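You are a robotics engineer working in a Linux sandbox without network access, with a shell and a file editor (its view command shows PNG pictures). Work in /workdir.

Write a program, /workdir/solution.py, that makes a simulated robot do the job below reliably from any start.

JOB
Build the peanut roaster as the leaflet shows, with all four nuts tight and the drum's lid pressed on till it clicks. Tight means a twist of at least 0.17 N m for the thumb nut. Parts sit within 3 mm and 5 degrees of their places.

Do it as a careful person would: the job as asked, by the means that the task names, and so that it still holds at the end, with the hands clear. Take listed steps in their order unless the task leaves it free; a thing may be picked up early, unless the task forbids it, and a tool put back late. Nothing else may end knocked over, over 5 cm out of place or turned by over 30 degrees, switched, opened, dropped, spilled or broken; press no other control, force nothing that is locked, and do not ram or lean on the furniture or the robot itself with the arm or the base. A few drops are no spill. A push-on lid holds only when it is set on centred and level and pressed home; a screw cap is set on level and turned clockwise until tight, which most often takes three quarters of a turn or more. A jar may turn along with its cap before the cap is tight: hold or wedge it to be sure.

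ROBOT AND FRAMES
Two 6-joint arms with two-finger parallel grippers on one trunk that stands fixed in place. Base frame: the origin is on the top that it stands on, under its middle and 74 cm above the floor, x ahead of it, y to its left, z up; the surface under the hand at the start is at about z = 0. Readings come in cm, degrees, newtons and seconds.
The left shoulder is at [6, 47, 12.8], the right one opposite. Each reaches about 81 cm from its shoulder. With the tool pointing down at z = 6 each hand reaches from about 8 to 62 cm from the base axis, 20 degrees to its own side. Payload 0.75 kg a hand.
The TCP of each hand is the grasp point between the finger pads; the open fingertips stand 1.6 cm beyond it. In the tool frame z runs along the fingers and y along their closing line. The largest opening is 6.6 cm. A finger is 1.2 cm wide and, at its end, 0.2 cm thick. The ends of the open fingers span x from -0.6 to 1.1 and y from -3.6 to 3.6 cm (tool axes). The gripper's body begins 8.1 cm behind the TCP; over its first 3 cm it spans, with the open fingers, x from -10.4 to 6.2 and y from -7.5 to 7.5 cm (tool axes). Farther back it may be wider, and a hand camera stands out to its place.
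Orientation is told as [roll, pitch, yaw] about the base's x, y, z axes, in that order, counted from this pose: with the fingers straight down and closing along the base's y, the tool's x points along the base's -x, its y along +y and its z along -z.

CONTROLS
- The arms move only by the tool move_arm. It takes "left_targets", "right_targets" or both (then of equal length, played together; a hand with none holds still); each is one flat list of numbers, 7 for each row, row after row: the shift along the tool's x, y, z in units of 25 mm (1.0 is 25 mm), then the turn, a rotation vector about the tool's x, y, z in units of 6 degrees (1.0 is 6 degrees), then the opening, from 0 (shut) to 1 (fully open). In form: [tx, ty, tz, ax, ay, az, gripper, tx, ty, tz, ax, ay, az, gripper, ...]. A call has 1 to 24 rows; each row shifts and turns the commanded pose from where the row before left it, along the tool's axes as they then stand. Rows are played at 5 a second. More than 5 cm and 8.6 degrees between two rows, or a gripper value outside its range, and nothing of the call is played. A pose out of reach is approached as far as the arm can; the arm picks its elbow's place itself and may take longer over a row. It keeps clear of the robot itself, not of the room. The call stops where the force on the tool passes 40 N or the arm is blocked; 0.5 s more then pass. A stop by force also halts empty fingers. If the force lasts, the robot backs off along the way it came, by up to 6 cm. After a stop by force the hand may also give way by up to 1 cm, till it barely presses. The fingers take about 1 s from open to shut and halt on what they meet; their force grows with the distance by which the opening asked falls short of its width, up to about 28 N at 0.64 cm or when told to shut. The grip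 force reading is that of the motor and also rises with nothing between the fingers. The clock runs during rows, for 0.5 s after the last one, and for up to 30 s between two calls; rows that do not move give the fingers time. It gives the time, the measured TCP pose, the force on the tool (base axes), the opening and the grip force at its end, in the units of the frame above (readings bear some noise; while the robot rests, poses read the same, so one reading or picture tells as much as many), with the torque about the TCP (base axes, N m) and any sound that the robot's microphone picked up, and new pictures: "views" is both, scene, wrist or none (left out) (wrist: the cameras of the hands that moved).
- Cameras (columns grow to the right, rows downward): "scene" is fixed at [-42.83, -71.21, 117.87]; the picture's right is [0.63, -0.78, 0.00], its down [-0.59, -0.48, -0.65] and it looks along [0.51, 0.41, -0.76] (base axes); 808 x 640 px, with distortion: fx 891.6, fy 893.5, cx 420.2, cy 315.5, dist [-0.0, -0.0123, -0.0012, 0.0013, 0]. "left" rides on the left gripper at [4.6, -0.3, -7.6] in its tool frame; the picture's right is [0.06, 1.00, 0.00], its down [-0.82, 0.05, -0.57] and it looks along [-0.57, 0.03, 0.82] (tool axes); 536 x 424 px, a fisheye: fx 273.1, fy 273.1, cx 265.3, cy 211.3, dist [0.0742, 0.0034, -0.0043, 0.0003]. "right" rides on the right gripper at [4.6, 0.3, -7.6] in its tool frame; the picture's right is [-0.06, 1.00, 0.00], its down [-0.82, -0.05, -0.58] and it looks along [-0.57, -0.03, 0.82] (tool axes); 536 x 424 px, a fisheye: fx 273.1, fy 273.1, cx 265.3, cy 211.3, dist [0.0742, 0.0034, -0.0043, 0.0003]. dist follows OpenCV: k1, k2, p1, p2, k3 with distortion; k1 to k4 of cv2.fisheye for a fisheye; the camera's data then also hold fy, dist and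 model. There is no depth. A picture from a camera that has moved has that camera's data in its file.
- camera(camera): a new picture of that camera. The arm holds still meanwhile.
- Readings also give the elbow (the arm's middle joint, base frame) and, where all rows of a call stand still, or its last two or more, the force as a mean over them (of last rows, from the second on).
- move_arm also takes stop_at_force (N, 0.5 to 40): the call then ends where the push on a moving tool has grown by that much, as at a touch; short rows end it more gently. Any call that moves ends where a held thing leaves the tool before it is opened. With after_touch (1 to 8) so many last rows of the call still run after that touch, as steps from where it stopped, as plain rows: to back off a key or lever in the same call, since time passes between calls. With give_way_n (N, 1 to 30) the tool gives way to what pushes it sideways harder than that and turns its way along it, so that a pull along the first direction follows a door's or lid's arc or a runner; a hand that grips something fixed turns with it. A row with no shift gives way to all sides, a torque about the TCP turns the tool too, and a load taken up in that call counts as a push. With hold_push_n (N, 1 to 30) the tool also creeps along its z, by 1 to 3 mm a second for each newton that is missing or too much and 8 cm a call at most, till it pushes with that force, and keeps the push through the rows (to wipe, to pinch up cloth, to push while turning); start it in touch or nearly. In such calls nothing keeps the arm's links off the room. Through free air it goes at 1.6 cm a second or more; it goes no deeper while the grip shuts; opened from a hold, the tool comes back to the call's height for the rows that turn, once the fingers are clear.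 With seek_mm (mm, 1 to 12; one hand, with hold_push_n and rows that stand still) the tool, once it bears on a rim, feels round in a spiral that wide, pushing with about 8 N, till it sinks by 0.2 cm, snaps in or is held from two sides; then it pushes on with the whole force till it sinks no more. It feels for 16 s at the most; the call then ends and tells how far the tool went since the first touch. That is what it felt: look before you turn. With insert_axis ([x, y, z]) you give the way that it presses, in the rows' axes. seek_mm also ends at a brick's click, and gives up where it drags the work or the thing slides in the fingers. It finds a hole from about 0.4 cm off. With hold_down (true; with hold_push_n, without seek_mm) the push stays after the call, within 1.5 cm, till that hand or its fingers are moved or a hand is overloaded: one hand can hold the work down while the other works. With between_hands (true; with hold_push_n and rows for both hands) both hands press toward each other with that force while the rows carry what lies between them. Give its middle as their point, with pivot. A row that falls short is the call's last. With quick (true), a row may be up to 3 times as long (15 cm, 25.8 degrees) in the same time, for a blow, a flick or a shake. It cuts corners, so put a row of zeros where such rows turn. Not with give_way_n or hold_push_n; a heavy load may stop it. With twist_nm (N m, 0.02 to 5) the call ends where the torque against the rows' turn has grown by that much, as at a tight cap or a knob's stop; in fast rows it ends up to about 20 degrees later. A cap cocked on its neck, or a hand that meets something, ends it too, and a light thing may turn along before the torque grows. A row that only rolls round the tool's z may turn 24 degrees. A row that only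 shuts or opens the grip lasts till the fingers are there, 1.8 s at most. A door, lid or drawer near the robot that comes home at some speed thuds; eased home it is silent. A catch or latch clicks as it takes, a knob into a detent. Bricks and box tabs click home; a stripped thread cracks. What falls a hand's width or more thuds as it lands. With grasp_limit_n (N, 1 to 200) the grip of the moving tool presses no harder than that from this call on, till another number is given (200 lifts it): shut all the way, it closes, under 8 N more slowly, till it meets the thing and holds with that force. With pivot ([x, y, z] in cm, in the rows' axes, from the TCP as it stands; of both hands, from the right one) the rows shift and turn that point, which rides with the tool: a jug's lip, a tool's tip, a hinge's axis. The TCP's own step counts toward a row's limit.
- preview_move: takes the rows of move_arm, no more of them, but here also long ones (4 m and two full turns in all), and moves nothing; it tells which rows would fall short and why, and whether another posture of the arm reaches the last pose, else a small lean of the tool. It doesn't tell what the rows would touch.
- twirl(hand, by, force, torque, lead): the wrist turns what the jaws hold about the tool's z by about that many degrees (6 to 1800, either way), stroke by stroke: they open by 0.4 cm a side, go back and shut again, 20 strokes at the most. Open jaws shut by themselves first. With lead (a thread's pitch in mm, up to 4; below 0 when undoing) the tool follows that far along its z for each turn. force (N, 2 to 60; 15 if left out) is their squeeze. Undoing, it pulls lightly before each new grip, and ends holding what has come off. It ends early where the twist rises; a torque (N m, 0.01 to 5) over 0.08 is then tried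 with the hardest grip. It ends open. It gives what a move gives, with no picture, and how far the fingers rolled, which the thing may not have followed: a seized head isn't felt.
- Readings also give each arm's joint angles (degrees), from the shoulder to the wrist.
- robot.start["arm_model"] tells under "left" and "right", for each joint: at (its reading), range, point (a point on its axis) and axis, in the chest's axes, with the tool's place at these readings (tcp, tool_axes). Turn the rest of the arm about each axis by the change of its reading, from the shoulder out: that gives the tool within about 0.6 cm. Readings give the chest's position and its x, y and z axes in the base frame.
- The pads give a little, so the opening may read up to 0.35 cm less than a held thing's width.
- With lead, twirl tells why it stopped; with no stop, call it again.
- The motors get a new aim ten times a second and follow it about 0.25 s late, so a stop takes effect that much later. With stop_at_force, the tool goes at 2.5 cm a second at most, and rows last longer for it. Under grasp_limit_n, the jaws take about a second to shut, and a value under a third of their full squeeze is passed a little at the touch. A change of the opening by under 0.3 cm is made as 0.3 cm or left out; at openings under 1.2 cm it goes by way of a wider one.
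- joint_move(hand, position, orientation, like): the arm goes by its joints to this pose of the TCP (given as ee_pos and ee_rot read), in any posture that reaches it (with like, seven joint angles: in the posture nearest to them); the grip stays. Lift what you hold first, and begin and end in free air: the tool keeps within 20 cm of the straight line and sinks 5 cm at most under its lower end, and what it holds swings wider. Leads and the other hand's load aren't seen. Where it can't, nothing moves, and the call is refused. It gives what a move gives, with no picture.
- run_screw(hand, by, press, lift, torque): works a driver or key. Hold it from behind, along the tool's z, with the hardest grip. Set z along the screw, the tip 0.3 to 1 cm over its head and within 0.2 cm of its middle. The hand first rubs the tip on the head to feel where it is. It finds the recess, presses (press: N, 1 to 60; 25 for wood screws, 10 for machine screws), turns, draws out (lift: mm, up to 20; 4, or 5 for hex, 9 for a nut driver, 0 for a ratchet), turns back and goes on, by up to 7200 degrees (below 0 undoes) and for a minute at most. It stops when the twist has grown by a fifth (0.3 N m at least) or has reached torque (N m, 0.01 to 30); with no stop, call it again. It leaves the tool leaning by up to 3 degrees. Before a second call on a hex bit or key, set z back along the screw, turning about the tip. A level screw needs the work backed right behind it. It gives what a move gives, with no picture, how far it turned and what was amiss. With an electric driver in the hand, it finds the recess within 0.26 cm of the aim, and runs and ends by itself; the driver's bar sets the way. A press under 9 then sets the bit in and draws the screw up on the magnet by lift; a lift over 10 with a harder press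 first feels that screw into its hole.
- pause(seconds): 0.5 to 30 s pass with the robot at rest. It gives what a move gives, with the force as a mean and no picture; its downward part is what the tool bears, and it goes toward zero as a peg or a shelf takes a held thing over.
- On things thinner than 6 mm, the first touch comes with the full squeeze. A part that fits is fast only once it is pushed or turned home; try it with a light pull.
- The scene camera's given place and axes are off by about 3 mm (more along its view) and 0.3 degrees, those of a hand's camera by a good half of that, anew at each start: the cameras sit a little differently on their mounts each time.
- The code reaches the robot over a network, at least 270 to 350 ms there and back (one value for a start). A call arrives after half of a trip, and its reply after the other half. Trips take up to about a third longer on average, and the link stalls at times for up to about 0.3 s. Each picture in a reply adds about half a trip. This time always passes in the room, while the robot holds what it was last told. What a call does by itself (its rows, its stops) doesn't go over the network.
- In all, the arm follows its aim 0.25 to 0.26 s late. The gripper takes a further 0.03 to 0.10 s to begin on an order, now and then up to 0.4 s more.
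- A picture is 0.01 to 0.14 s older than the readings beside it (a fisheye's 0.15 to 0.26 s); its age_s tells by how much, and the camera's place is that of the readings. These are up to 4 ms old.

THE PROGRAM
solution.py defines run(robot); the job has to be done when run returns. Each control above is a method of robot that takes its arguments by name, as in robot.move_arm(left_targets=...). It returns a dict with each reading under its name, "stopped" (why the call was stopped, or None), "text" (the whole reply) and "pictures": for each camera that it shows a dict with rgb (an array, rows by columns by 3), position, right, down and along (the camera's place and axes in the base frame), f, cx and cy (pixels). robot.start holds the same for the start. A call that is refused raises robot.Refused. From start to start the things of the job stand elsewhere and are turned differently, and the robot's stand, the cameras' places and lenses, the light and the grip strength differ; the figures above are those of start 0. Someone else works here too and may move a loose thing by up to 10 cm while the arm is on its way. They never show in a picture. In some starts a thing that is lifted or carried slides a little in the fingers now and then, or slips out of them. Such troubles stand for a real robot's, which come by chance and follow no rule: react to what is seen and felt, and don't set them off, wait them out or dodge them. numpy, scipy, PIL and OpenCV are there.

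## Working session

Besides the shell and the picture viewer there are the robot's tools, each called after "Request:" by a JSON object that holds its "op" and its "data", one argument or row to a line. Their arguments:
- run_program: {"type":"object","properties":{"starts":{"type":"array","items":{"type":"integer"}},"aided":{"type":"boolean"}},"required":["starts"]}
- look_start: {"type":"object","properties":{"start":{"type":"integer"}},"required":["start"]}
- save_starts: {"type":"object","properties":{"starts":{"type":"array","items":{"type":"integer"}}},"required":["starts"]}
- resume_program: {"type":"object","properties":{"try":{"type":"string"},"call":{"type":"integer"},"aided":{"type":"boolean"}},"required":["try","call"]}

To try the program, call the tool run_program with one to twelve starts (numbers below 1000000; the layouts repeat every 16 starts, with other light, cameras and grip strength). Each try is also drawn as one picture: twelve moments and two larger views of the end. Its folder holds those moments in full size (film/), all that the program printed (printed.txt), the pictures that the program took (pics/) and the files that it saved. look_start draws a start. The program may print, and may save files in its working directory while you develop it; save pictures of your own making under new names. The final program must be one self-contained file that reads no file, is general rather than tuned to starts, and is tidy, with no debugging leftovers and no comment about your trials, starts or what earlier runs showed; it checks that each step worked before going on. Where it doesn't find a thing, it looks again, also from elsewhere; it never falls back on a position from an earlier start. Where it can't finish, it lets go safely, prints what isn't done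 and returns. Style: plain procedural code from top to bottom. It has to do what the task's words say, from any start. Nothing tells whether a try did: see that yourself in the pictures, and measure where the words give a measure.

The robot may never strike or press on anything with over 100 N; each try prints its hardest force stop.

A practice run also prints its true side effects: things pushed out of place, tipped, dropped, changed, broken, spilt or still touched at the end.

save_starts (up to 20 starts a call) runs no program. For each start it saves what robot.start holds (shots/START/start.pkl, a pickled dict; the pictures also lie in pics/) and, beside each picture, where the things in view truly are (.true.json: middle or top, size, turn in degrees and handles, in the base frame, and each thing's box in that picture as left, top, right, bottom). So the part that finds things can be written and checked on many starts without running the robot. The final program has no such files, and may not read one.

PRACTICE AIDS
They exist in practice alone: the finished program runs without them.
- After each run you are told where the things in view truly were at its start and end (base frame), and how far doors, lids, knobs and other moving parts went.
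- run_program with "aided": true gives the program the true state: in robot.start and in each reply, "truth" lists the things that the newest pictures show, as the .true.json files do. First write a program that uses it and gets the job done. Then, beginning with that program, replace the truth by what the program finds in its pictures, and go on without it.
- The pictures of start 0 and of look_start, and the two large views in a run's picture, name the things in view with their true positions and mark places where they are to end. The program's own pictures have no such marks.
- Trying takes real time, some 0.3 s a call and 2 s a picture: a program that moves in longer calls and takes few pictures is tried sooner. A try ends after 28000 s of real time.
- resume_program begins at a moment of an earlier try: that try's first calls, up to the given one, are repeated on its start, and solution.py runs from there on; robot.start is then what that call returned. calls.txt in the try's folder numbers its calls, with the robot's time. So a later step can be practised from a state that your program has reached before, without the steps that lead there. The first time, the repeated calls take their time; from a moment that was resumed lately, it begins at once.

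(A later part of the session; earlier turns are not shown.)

```bash
cd /workdir && ls runs | tail -12 && cat dev/n.sh && W=200 dev/n.sh 024_start14 60 180 | head -150
```

```text
022_start7
022_start8
022_start9
023_start0
024_start11
024_start14
024_start15
024_start2
024_start5
024_start7
024_start8
024_start9
#!/bin/sh
# notes of a run between two call numbers, compact
awk -v a=$2 -v b=$3 '{n=substr($1,2)+0; if(n>=a&&n<=b) print}' /workdir/runs/$1/notes.txt | grep -vE "${X:-cam (left|right)|\] base }" | sed -E 's/ +/ /g; s/\[ /[/g; s/ \]/]/g; s/ aim-q.*dq \[[^]]*\]//; s/([ [-])0\./\1./g' | cut -c1-${W:-130}
[61 128s] RESULT pan .58 2832 [-.01 -.07 -.03 -.03 -.07 .15]
[62 131s] CHECKPOINT ('done', 'pan')
[62 131s] PICK bar right [21.93 -13.74 .] .80 final w .80
[66 142s] look bar merit .95 .61 moved [.12 -.04 -.07 .07 .88 .31]
[69 146s] look bar merit .82 .45 moved [-.05 -.02 -.04 .15 -.54 .01]
[69 146s] reach bar [.05 -.13 .01 -.22 -.78 -.25] [-.2, .5, 2.2]
[70 148s] shut bar .77 22.80
[74 158s] q [58.14 35. 69.85 2.98 76.52 66.1]
[76 158s] held bar .56 774 grip change [.02 -.03 -.12 -.04 .45 -.05] [.46]
[76 158s] off [-.02 -.29 2.31 -.24 -.48 -.67]
[77 163s] near [.08 .04 1.2 .08 .1 .45] [-.05 -.17 .87 .08 -.76 -.07]
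[78 165s] slide None .15 -> [.09 .18 .39 .79 .01 .6] F [.0, -.9, 3.6] ([2.4, 4.5], 1, -8.0)
[79 166s] slide [. .25 .] -.06 -> [.07 .11 .28 .76 .2 .41] F [-.8, .7, 5.0] ([2.3, 4.4], 1, -8.0)
[80 168s] slide [. -.25 .] -.06 -> [.02 -.01 -.13 .62 -.02 -.48] F [-1.3, -1.7, 3.9] ([2.0, 4.0], 0, -9.0)
[82 168s] held bar .51 742 grip change [.02 .02 -.1 .05 .33 .06] []
[82 168s] off [-. -.01 -.02 .67 -.34 -.29]
[82 168s] ENDS [.01 -.04]
[83 171s] home [-.02 -.04 -. -.23 .02 .05] [2.3, 4.0, 2.8] ([2.0, 4.0], 0, -8.0)
[85 171s] held bar .50 742 grip change [-. .02 .01 -.07 .67 .14] []
[85 171s] off [.01 -.05 .03 -.31 -.65 -.15]
[89 176s] RESULT bar .57 693 [.01 .09 -.03 3.06 -.15 -.13]
[90 179s] CHECKPOINT ('done', 'bar')
[90 179s] PICK bar right [27.15 -22.17 1.01] 1.16 final w .80
[92 181s] look bar merit .98 .60 moved [-.01 .02 -.05 .13 .76 -.07]
[95 185s] look bar merit .85 .47 moved [-.02 -. -. -. .04 .06]
[95 185s] reach bar [-.08 -.05 -.08 .07 .07 .28] [.6, 1.5, 2.1]
[96 187s] shut bar .77 23.50
[102 205s] q [63.73 38.48 64.95 -12.04 73.99 -104.71]
[104 205s] held bar .57 864 grip change [.08 -.03 -.12 -.53 -.78 -.19] [.51]
[104 205s] off [.05 -.16 2.53 .3 -.75 .09]
[105 210s] near [-.19 .16 1.34 .24 .08 -.17] [.17 -.01 .62 -.01 -.82 .34]
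[106 212s] slide None .15 -> [-.04 .13 .47 .51 .06 -.4] F [-1.8, -2.9, 3.4] ([2.3, 4.5], 1, 171.0)
[107 214s] slide [. .25 .] .02 -> [-. .2 .44 1.13 -.01 .13] F [-1.2, .1, 3.2] ([2.3, 4.4], 1, 171.0)
[108 216s] slide [. -.25 .] .02 -> [.04 .05 .08 .94 -.32 .1] F [-1.5, -1.5, 7.5] ([2.0, 4.0], 0, 172.0)
[110 216s] held bar .49 826 grip change [.09 -.03 -.01 -.34 .52 -.11] []
[110 216s] off [-.08 -.06 .11 1.3 .2 -.06]
[110 216s] ENDS [.1 .13]
[111 219s] home [-.09 -.07 .12 -.07 .24 -.05] [.7, 4.2, 3.9] ([2.0, 4.0], 1, 172.0)
[113 219s] held bar .50 830 grip change [.01 .01 -. -.38 -.02 .02] []
[113 219s] off [-.09 -.06 .12 .29 .21 -.17]
[117 224s] RESULT bar .59 888 [-.05 -.06 .3 .31 -.44 -.03]
[117 224s] TROUBLE the bar does not sit right
[132 255s] FOUND bar .74 [43.39 -21.36 2.05] tilt 172.34 true [-2.4 12.9 -.9] tilt 0
[132 255s] PICK bar right [46.22 -34.3 1.06] 1.10 final w .80
[134 269s] look bar merit 1.03 .66 moved [.02 .16 -.07 2.24 .41 .21]
[137 273s] look bar merit .93 .56 moved [-.05 -.02 . -.23 -.33 -.11]
[137 273s] reach bar [.16 .03 -.05 .25 -.25 -.06] [1.4, .2, 1.5]
[138 276s] shut bar .77 22.40
[142 286s] q [63.12 38.67 64.18 -11.66 74.43 74.07]
[144 286s] held bar .51 784 grip change [-.03 .01 . -.06 -.21 .16] [.42]
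[144 286s] off [-.01 -.22 2.29 -.31 .34 .02]
[145 292s] near [-.2 -.28 1.93 -.7 .42 -.05] [-.23 .03 1.96 .19 -1.28 .24]
[146 294s] slide None .15 -> [-.24 -.33 1.91 -.54 1.01 .02] F [-7.7, -9.2, 21.5] ([4.0, 6.0], 0, 172.0)
[147 296s] slide None .15 -> [-.25 -.32 1.92 -.54 1.01 .02] F [-4.1, -6.4, 22.2] ([4.0, 6.0], 1, 172.0)
[148 297s] slide None .15 -> [-.26 -.34 1.92 -.54 1.02 .02] F [-4.9, -5.8, 23.7] ([4.0, 6.0], 1, 172.0)
[149 298s] slide None .15 -> [-.27 -.36 1.92 -.64 1.11 .05] F [-3.3, -5.1, 24.7] ([4.0, 6.0], 1, 172.0)
[150 299s] slide None .15 -> [-.29 -.39 1.9 -.63 1.11 .25] F [-4.6, -7.5, 24.7] ([4.0, 6.0], 1, 172.0)
[151 301s] TROUBLE the bar did not go in
[154 305s] q [62.95 38.68 63.94 -11.32 74.63 73.87]
[156 305s] held bar .49 785 grip change [.06 . -.14 .29 1.38 .02] [.41]
[156 305s] off [.07 -.22 2.5 -.12 -1.33 -.19]
[157 310s] near [-.19 -.2 2. -.6 .59 -.05] [.05 .01 1.76 .25 -1.25 .2]
[158 313s] slide None .15 -> [-.22 -.3 1.99 -.62 1.28 .38] F [-3.6, -6.8, 21.3] ([4.0, 6.0], 0, 172.0)
[159 314s] slide None .15 -> [-.22 -.3 1.99 -.62 1.38 .38] F [-4.0, -6.4, 21.8] ([4.0, 6.0], 0, 172.0)
[160 315s] slide None .15 -> [-.23 -.31 1.99 -.62 1.38 .38] F [-4.3, -8.1, 23.4] ([4.0, 6.0], 0, 172.0)
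[161 316s] slide None .15 -> [-.25 -.34 1.98 -.62 1.38 .38] F [-3.6, -6.0, 23.2] ([4.0, 6.0], 0, 172.0)
[162 317s] slide None .15 -> [-.26 -.35 1.97 -.52 1.39 .45] F [-6.3, -10.3, 24.4] ([4.0, 6.0], 1, 172.0)
[163 320s] TROUBLE the bar did not go in
[167 330s] q [63.37 38.55 64.44 -12.75 73.56 74.75]
[169 330s] held bar .50 776 grip change [.01 -.03 -.13 .17 2.47 -.23] [.43]
[169 330s] off [. -.39 2.61 -.33 -2.35 .21]
[170 334s] near [-.32 -.01 2.1 -.58 .46 -.16] [.14 .27 1.45 .13 -1.06 .45]
[171 337s] slide None .15 -> [-.39 -.12 2.07 -.6 1.24 .17] F [-3.2, -3.4, 22.1] ([4.0, 6.0], 0, 172.0)
[172 338s] slide None .15 -> [-.41 -.13 2.07 -.51 1.25 .13] F [-3.8, -7.9, 21.6] ([4.0, 6.0], 0, 172.0)
[173 339s] slide None .15 -> [-.42 -.15 2.07 -.5 1.25 .23] F [-5.2, -6.6, 24.6] ([4.0, 6.0], 0, 172.0)
[174 340s] slide None .15 -> [-.43 -.16 2.07 -.41 1.35 .2] F [-5.9, -10.6, 24.1] ([4.0, 6.0], 0, 172.0)
[175 342s] slide None .15 -> [-.46 -.23 2.06 -.41 1.35 .19] F [-5.5, -9.3, 24.7] ([4.0, 6.0], 0, 172.0)
[176 344s] TROUBLE the bar did not go in
[179 348s] q [64.3 37.83 66.72 -15.73 71.4 77.32]
```

```bash
cd /workdir && wc -l src/*.py && cat src/k_build.py
```

```text
   238 src/a_geom.py
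   110 src/b_models.py
    96 src/c_kin.py
   172 src/d_see.py
   184 src/e_move.py
    91 src/f_survey.py
   274 src/g_find.py
   453 src/h_plan.py
   566 src/i_act.py
   205 src/j_fit.py
   425 src/k_build.py
    14 src/z_run.py
  2828 total


# ---------------------------------------------------------------- the nuts

NUT_UP, NUT_DOWN, PITCH = 7.6, 6.98, 0.1
NUT_OPEN, NUT_LIGHT = 3.3, 2.0
TIGHT = 0.3
ROLL = np.array([0, 0, 0, 0, 0, 1.0])


def work_wrist(hand, steps):
    """Send the hand through pairs of a change of its joint aims and an opening; raises Trouble at a stop."""
    arm, rows = ARMS[hand], []
    for change, opening in steps:
        rows += [*np.round(pose_step(inv(tool_at(hand, arm["aim"])) @ tool_at(hand, arm["aim"] + change)) / ROW_UNITS, 7), opening / OPEN]
        arm.update(aim=arm["aim"] + change, opening=opening)
    if call("move_arm", views="none", **{hand + "_targets": [float(number) for number in rows]})["stopped"]:
        lose_aim(hand)
        raise Trouble("the %s hand was stopped at a nut" % hand)


def twist_now(hand):
    """The torque against a clockwise turn, in N m."""
    return ROBOT["reply"][hand + "_ft_torque"][2]


def turning_grasp(nut):
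    """The hand and the tool pose that can best turn the nut, with the fingers closing across the bridge."""
    over = pose(nut["pose"][:3, 3] + 2.2 * UP) @ spin(z=heading(base()["pose"][:3, 0]))
    choices = [(hand, over @ spin(z=yaw) @ pose(turn=DOWN) @ shift(x=-0.2)) for hand in HANDS for yaw in (90, -90)]

    def effort(choice):
        tools = np.array([choice[1] @ spin(z=side * 45) for side in (-1, 1)])
        return strain(choice[0], tools).sum()

    return min(choices, key=effort)


def centre_on(hand, nut, height):
    """Look at the nut between the open fingers, and lean the wrist till the pads face its middle."""
    for _ in range(4):
        nut["pose"] = shift(z=height - nut["pose"][2, 3]) @ nut["pose"]
        if not look_at_part(hand, nut, [0.3, 0.3, 0.02, 1, 1, 1], 0.5):
            raise Trouble("the nut is not between the fingers")
        tool, turn = tool_now(hand), np.zeros(6)
        target = pose(nut["pose"][:3, 3] + 2.0 * UP - 0.25 * tool[:3, 0], tool[:3, :3])
        miss = miss_from(target, tool)[:3]
        state(hand, nut, "c")
        if norm(miss) > 1.2 or angle_between(tool[:3, 2], -UP) > 6:
            raise Trouble("the hand has strayed from the nut")
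        miss[2] *= abs(miss[2]) > 0.15
        if norm(miss) < 0.13:
            return
        turn[[1, 3, 4]] = np.linalg.solve(joint_effects(hand, target, np.eye(4))[:3, [1, 3, 4]], -0.8 * miss)
        work_wrist(hand, [(turn / 2, NUT_OPEN)] * 2)


def light_stroke(hand):
    """Turn the nut a quarter with a light grip; gives the wrist's roll and the twist at the end."""
    work_wrist(hand, [(-22.5 * ROLL, NUT_OPEN)] * 2 + [(0, NUT_LIGHT)] + [(22.5 * ROLL, NUT_LIGHT)] * 4)
    return 45, twist_now(hand)


def firm_stroke(hand):
    """Turn the nut in small steps with the hardest grip, no farther than till it is tight; gives the wrist's roll and the highest twist."""
    work_wrist(hand, [(-20 * ROLL, NUT_OPEN)] * 2 + [(0, 0)])
    if width_now(hand) < 1.8:
        raise Trouble("the fingers missed the nut")
    roll, twists = -40, [0]
    while roll < (30 if twists[-1] < 0.15 else 44) and twists[-1] < TIGHT:
        step = 15 if twists[-1] < 0.1 else 7 if twists[-1] < 0.2 else 4
        work_wrist(hand, [(step * ROLL, 0)])
        roll, twists = roll + step, twists + [twist_now(hand)]
    note("  firm", roll, np.array(twists), width_now(hand), ROBOT["heard"])
    return roll, max(twists)


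def screw_down(hand, nut, height):
    """Run the nut down from this height and draw it tight; tells whether two firm strokes in a row have found it so."""
    roll, twist, tight = 0, 0, 0
    for stroke in range(48):
        firm = height < NUT_DOWN + 0.9 * PITCH or twist > 0.15
        work_wrist(hand, [(0, NUT_OPEN)] * 2 + [(-roll / 3 * ROLL, NUT_OPEN)] * 3)
        if firm or stroke % 3 == 0:
            centre_on(hand, nut, height)
        roll, twist = firm_stroke(hand) if firm else light_stroke(hand)
        height, tight = max(height - PITCH / 4, NUT_DOWN), tight + 1 if firm and twist > 0.25 else 0
        if tight == 2:
            return True
    return False


def state(hand, nut, tag):
    r = ROBOT["reply"]
    note(tag, apply(inv(tool_now(hand)), nut["pose"][:3, 3])[:2], tool_now(hand)[2, 3] - 1.5, "lead", (ARMS[hand]["aim"] - read_joints(hand))[5], "Tz", r[hand + "_ft_torque"][2], "w", width_now(hand), r[hand + "_finger_force"],
         [(t["foot_top_z"][0], t["yaw"]) for t in r.get("truth") or [] if "nut" in t["name"] and norm(t["centre"] - nut["pose"][:3, 3]) < 3], [(t["centre"][:2], t["yaw"]) for t in r.get("truth") or [] if "base" in t["name"]], [l for l in r["text"].split("\n") if "heard" in l])


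def measure_nut(nut):
    """Find how high the nut sits on its stud."""
    views = [look(hand) for hand in HANDS]
    nut.pop("seat", None)
    register(views, [(SHAPES["nut"], nut["pose"])])
    starts = [base()["pose"] @ shift(*nut["meant"][:2, 3], height) for height in (NUT_DOWN, 7.3, NUT_UP)]
    fit = max((refit(views, nut, (0.08, 0.08, 0.3, 1, 1, 1), start) for start in starts), key=lambda fit: fit["score"])
    note("NUT HEIGHT", fit["pose"][2, 3], fit["score"])
    if fit["score"] < 0.25:
        mark_lost(nut)
        raise Trouble("the nut is not on its stud")
    nut.update(pose=fit["pose"], seat=inv(base()["pose"]) @ fit["pose"], height=np.clip(fit["pose"][2, 3] - 0.1, NUT_DOWN, NUT_UP))


def tighten(nut):
    """Screw a nut that sits on its stud tight, and see that it has gone down."""
    hand, tool = turning_grasp(nut)
    make_way(hand, [joints_to(hand, tool)])
    ARMS[hand]["opening"] = NUT_OPEN
    travel(hand, joints_to(hand, shift(z=4.5) @ tool))
    try:
        if not reach_for(hand, nut, {"frame": inv(nut["pose"]) @ tool}, 3 * UP):
            raise Trouble("the fingers did not get round the nut")
        tight = screw_down(hand, nut, nut.pop("height", NUT_UP))
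    finally:
        set_fingers(hand, NUT_OPEN)
        rise(hand, 6)
        measure_nut(nut)
    if nut["seat"][2, 3] > NUT_UP - 0.15:
        mark_lost(nut)
        nut.update(doubts=2, height=NUT_UP)
        raise Trouble("the nut has not taken the thread")
    if not tight or nut["seat"][2, 3] > NUT_DOWN + 0.36:
        raise Trouble("the nut is not yet tight")


# ---------------------------------------------------------------- the lid

LID_SEAT = shift(z=5.15)


def has_snapped():
    return "snap" in ROBOT["heard"] or "click" in ROBOT["heard"]


def press_lid(hand, target):
    """Press the lid on, harder and harder, while keeping it over the axle; tells whether it snapped in."""
    drift = np.zeros(2)
    for depth in np.arange(0.5, 4.6, 0.4):
        pressed = move(hand, [joints_to(hand, tool_for(hand, target @ shift(*-drift, -depth)))], 0.4)
        note("  press", depth, offset(hand, target), ROBOT["reply"][hand + "_ft_force"], ROBOT["heard"], drum_truth())
        if has_snapped() or not pressed or norm(ROBOT["reply"][hand + "_ft_force"]) > 35:
            break
        drift = np.clip(drift + 0.8 * offset(hand, target)[:2], -1, 1)
    move(hand, [joints_to(hand, tool_for(hand, shift(z=-0.2) @ target))], 0.8)
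    if has_snapped():
        roll_upright(hand, 30)
    return has_snapped()


def drum_truth():
    return [t["tilt"] for t in ROBOT["reply"].get("truth") or [] if "drum" in t["name"]]


def the_drum():
    return next(thing for thing in WORLD["things"] if thing["kind"] == "drum")


def drum_upright():
    """The pose of the drum in its bearings, with the neck straight up."""
    along = unit(the_drum()["pose"][:3, 0])
    across = unit(np.cross(UP, along))
    return pose(the_drum()["pose"][:3, 3], np.c_[along, across, np.cross(along, across)])


def drum_roll(point):
    """How far the drum is rolled where its lid is at this point."""
    _, across, up = apply(inv(drum_upright()), point)
    return np.degrees(np.arctan2(-across, up))


def fit_drum(views, shape, lid=None):
    """Find how the drum is rolled in its bearings; gives the roll."""
    drum = the_drum()
    starts = [drum["pose"] @ spin(x=roll) for roll in sorted(range(-42, 43, 6), key=abs)]
    blockers = blockers_near(known_but(drum, lid), drum["pose"][:3, 3], 12)
    drum["pose"] = best_fit(views, shape, starts, (0.2, 0.2, 0.1, 6, 0.5, 0.5), blockers)["pose"]
    return drum_roll(apply(drum["pose"], 5 * UP))


def right_drum(drum):
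    """Roll the bare drum upright in its bearings, by its neck."""
    roll = drum_roll(apply(drum["pose"], 5 * UP))
    for _ in range(4):
        note("DRUM", roll, drum_truth())
        plan = plan_for(drum, targets_for("drum", drum_upright()))
        if abs(roll) < 3 or plan["cost"] == np.inf:
            break
        axle = drum_upright()
        if take(drum, plan):
            hand, start = plan["hand"], drum_roll(apply(drum["pose"], 5 * UP))
            rolls = np.linspace(0, drum_roll(apply(plan["target"], 5 * UP)) - start, 8)
            move(hand, list(joints_to(hand, np.array([shift(z=-0.15) @ axle @ spin(x=roll) @ inv(axle) @ tool_now(hand) for roll in rolls]))), 1.0)
            let_go(plan)
        check_seated(drum, drum["meant"])
        roll = drum_roll(apply(drum["pose"], 5 * UP))
    if abs(roll) > 10:
        raise Trouble("the drum does not stand upright")


def roll_upright(hand, swing):
    """Roll the drum upright by the lid's knob, so that its axle lies against one side of the bearings.

    With its lid the drum is top-heavy, and would else roll through the bearings' play.
    """
    lid, axle = ARMS[hand]["held"]["part"], drum_upright()
    carried_along()
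    tool = spin(x=-drum_roll(lid["pose"][:3, 3])) @ inv(axle) @ tool_now(hand)

    def joints_at(rolls):
        return joints_to(hand, np.array([shift(z=-0.15) @ axle @ spin(x=roll) @ tool for roll in rolls]))

    side = min((-1, 1), key=lambda side: strain(hand, axle @ spin(x=-side * swing) @ tool))
    move(hand, list(joints_at(side * np.r_[np.linspace(0, -swing, 6), np.linspace(-swing, -2, 6)])), 1.0)
    for roll in np.arange(-1, 10, 1.0):
        carried_along()
        note("  roll", side, side * drum_roll(lid["pose"][:3, 3]), drum_truth(), ROBOT["reply"][hand + "_ft_force"])
        if side * drum_roll(lid["pose"][:3, 3]) > 1.5:
            break
        move(hand, list(joints_at([side * roll])), 1.0)


def measure_lid(lid):
    """Find how the drum is rolled and see that the lid is on its neck; gives the roll."""
    views, drum = [look(hand) for hand in HANDS], the_drum()
    lid.pop("seat", None)
    register(views, [(SHAPES["lid"], lid["pose"])])
    fit_drum(views, joined([(SHAPES["drum"], np.eye(4)), (SHAPES["lid"], LID_SEAT)]), lid)
    drum["seat"] = inv(base()["pose"]) @ drum["pose"]
    fit = refit(views, lid, (0.3, 0.3, 0.3, 3, 3, 3), drum["pose"] @ LID_SEAT)
    miss = pose_step(inv(drum["pose"] @ LID_SEAT) @ fit["pose"])
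    note("LID", fit["score"], miss, drum_roll(fit["pose"][:3, 3]), drum_roll(apply(drum["pose"], 5 * UP)), drum_truth())
    if fit["score"] < 0.3 or norm(miss[:3]) > 0.4:
        mark_lost(lid)
        raise Trouble("the lid is not on the drum")
    lid.update(pose=fit["pose"], seat=inv(base()["pose"]) @ fit["pose"])
    return drum_roll(lid["pose"][:3, 3])


def settle_drum(lid):
    """See that the drum stays upright with its lid on, and else set it so."""
    for swing in (30, 36, 42, None):
        call("pause", seconds=3)
        if abs(measure_lid(lid)) < 4:
            return
        if swing:
            plan = plan_for(lid, [nearest_target("lid", drum_upright() @ LID_SEAT, lid["pose"])], False)
            if plan["cost"] < np.inf and take(lid, plan):
                roll_upright(plan["hand"], swing)
                let_go(plan)
    print("The drum does not stay upright.")


# ---------------------------------------------------------------- the job


def check_seated(part, seat):
    """Look at a part that has been let go, and raise Trouble unless it sits in its seat."""
    kind, views = part["kind"], [look(hand) for hand in HANDS]
    part.pop("seat", None)
    register(views, [(SHAPES[kind], part["pose"])])
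    part["pose"] = target = nearest_target(kind, seat_now(kind, seat, views), part["pose"])
    if kind == "drum":
        target = target @ spin(x=-drum_roll(apply(target, 5 * UP))) @ spin(x=fit_drum(views, SHAPES["drum"]))
    fit = refit(views, part, (0.3, 0.3, 0.3, 3, 3, 3))
    miss = pose_step(inv(target) @ fit["pose"])
    note("RESULT", kind, fit["score"], round(fit["length"]), miss)
    if fit["score"] < 0.3 or norm(miss[:3]) > (0.5 if kind in ("drum", "nut") else 0.25) or norm(miss[3:]) > (10 if kind == "nut" else 5):
        mark_lost(part)
        raise Trouble("the %s does not sit right" % kind)
    on_base = inv(base()["pose"]) @ fit["pose"]
    part.update(pose=fit["pose"], seat=on_base, meant=seat if kind == "drum" else nearest_target(kind, seat, on_base))


def is_home(hand, seat, watched):
    """Whether the cameras show the held part in its seat."""
    miss = offset(hand, observe(hand, seat, watched))
    return norm(miss[:2]) < 0.4 and miss[2] < min(0.45, ENTRY[ARMS[hand]["held"]["part"]["kind"]])


def insert(part, plan, seat):
    """Set a held part into its seat and let go."""
    hand, kind = plan["hand"], part["kind"]
    aimed, watched = approach(hand, plan, seat)
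    ROBOT["heard"], home = "", False
    try:
        target = feel_in(hand, seat, aimed, watched)
        if target is not None:
            home = press_lid(hand, target) if kind == "lid" else push_home(hand, target) and (kind in PANELS or is_home(hand, seat, watched))
    finally:
        if not home and ARMS[hand]["held"]:
            rise(hand, max(ENTRY[kind] + 3 - offset(hand, aimed)[2], 2))
        elif not home:
            rise(hand, LIFT + 1)
    if not home:
        raise Trouble("the %s did not go in" % kind)
    let_go(plan)
    if kind != "lid":
        part["pose"] = target
        check_seated(part, seat)


def lies_in_seat(part, seat):
    """Whether a loose part near its seat is to be taken as sitting in it; the lid has to have been heard to snap in."""
    kind = part["kind"]
    frame = the_drum()["pose"] @ LID_SEAT if kind == "lid" else base()["pose"] @ seat
    miss = pose_step(inv(nearest_target(kind, frame, part["pose"])) @ part["pose"])
    screwed = kind == "nut" and -0.9 < miss[2] < -0.2
    miss[2] *= not screwed
    part["doubts"] = part.get("doubts", 0) + 1
    return norm(miss[:3]) < 0.4 and norm(miss[3:]) < 10 and (has_snapped() if kind == "lid" else screwed or part["doubts"] % 3 > 0)


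def next_in_turn(kind, seat):
    """The loose parts to choose from: one that lies at the seat, else those on the roaster, else all of the kind."""
    find_lost(kind)
    places = [(part, apply(inv(base()["pose"]), middle_of(part))) for part in loose_parts(kind)]
    at_seat = [part for part, place in places if norm(place - apply(seat, SHAPES[kind]["middle"])) < 2.5]
    on_roaster = [part for part, place in places if np.all(np.abs(place[:2]) < [10.5, 7.5])]
    return at_seat or on_roaster or loose_parts(kind)


def next_leg(kind, seat):
    """Take a part of this kind one leg of its way to the seat; gives the part once it sits there."""
    targets = targets_for(kind, base()["pose"] @ seat)
    part = next((arm["held"]["part"] for arm in ARMS.values() if arm["held"]), None)
    if part is None:
        parts = next_in_turn(kind, seat)
        if lies_in_seat(parts[0], seat):
            parts[0]["meant"] = seat
            if kind == "nut":
                measure_nut(parts[0])
            elif kind != "lid":
                check_seated(parts[0], seat)
            return parts[0]
        part, plan = easiest(parts, targets)
        if part is None:
            note("DRAG", kind)
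            return drag(parts[0])
        note("PICK", kind, plan["hand"], part["pose"][:3, 3], plan["cost"], "final" if plan.get("final") else "handover" if "meeting" in plan else "stopover", "w", plan["grasp"]["width"])
        pick(part, plan)
    held = ARMS[holder_of(part)]["held"]
    plan = plan_for(part, targets) if part["kind"] == kind and held["failures"] < 7 else {"cost": np.inf}
    if plan["cost"] == np.inf:
        set_aside(holder_of(part))
    elif "meeting" in plan:
        hand_over(part, plan)
    elif plan["final"]:
        insert(part, plan, seat)
        return part
    else:
        put_down(part, plan)
    return None


def mount(kind, seat):
    """Bring a part of this kind to the seat and make it fast, trying again after each mishap."""
    part, finish = None, {"nut": tighten, "drum": right_drum, "lid": settle_drum}.get(kind, lambda part: None)
    unseen = 0
    for _ in range(30):
        try:
            part = part if part and "seat" in part else next_leg(kind, seat)
            if part:
                return finish(part)
        except (Trouble, ValueError) as trouble:
            note("TROUBLE", trouble)
            dump()
            for arm in ARMS.values():
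                if arm["held"]:
                    arm["held"]["failures"] += 1
            unseen += "to be seen" in str(trouble)
            if unseen > 1:
                raise
    raise Trouble("no %s could be fitted" % kind)


def plan_clearing(part):
    """A way to set a small part down in the open where the growing roaster would hinder the hand that takes it, else None."""
    kinds, seats = zip(*seats_in_order())
    turn = kinds.index(part["kind"])
    picks, cost, known = picks_of(part, part["pose"]), pick_cost(part, part["pose"]), WORLD["things"]
    WORLD["things"] = known + [{"kind": kind, "pose": base()["pose"] @ seat} for kind, seat in zip(kinds[:turn], seats)]
    plan = {"cost": np.inf}
    if pick_cost(part, part["pose"]) > cost + 1.5:
        plan = plan_stopover(part, picks, targets_for(part["kind"], base()["pose"] @ seats[turn]))
    WORLD["things"] = known
    return plan if plan["cost"] < np.inf else None


def clear_round_base():
    """Move the small parts that lie too near the base, while it is still bare."""
    for part in known_but():
        for _ in range(2 if part["kind"] in ("nut", "bearing", "lid") else 0):
            try:
                find_lost(part["kind"])
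                plan = plan_clearing(part) if not part.get("lost") and norm(middle_of(part) - base()["pose"][:3, 3]) < 24 else None
                if plan:
                    note("CLEAR", part["kind"], plan["hand"], part["pose"][:3, 3], plan["cost"], plan["target"][:3, 3])
                    pick(part, plan)
                    put_down(part, plan)
                break
            except Trouble as trouble:
                note("TROUBLE", trouble)
                clear_hands()


def clear_hands():
    """Put down what is still held and take both arms out of the way."""
    for hand in HANDS:
        for _ in range(3):
            try:
                if ARMS[hand]["held"]:
                    set_aside(hand)
                travel(hand, PARK * SIGNS[hand])
                break
            except Trouble as trouble:
                print("While clearing the %s hand: %s." % (hand, trouble))
```

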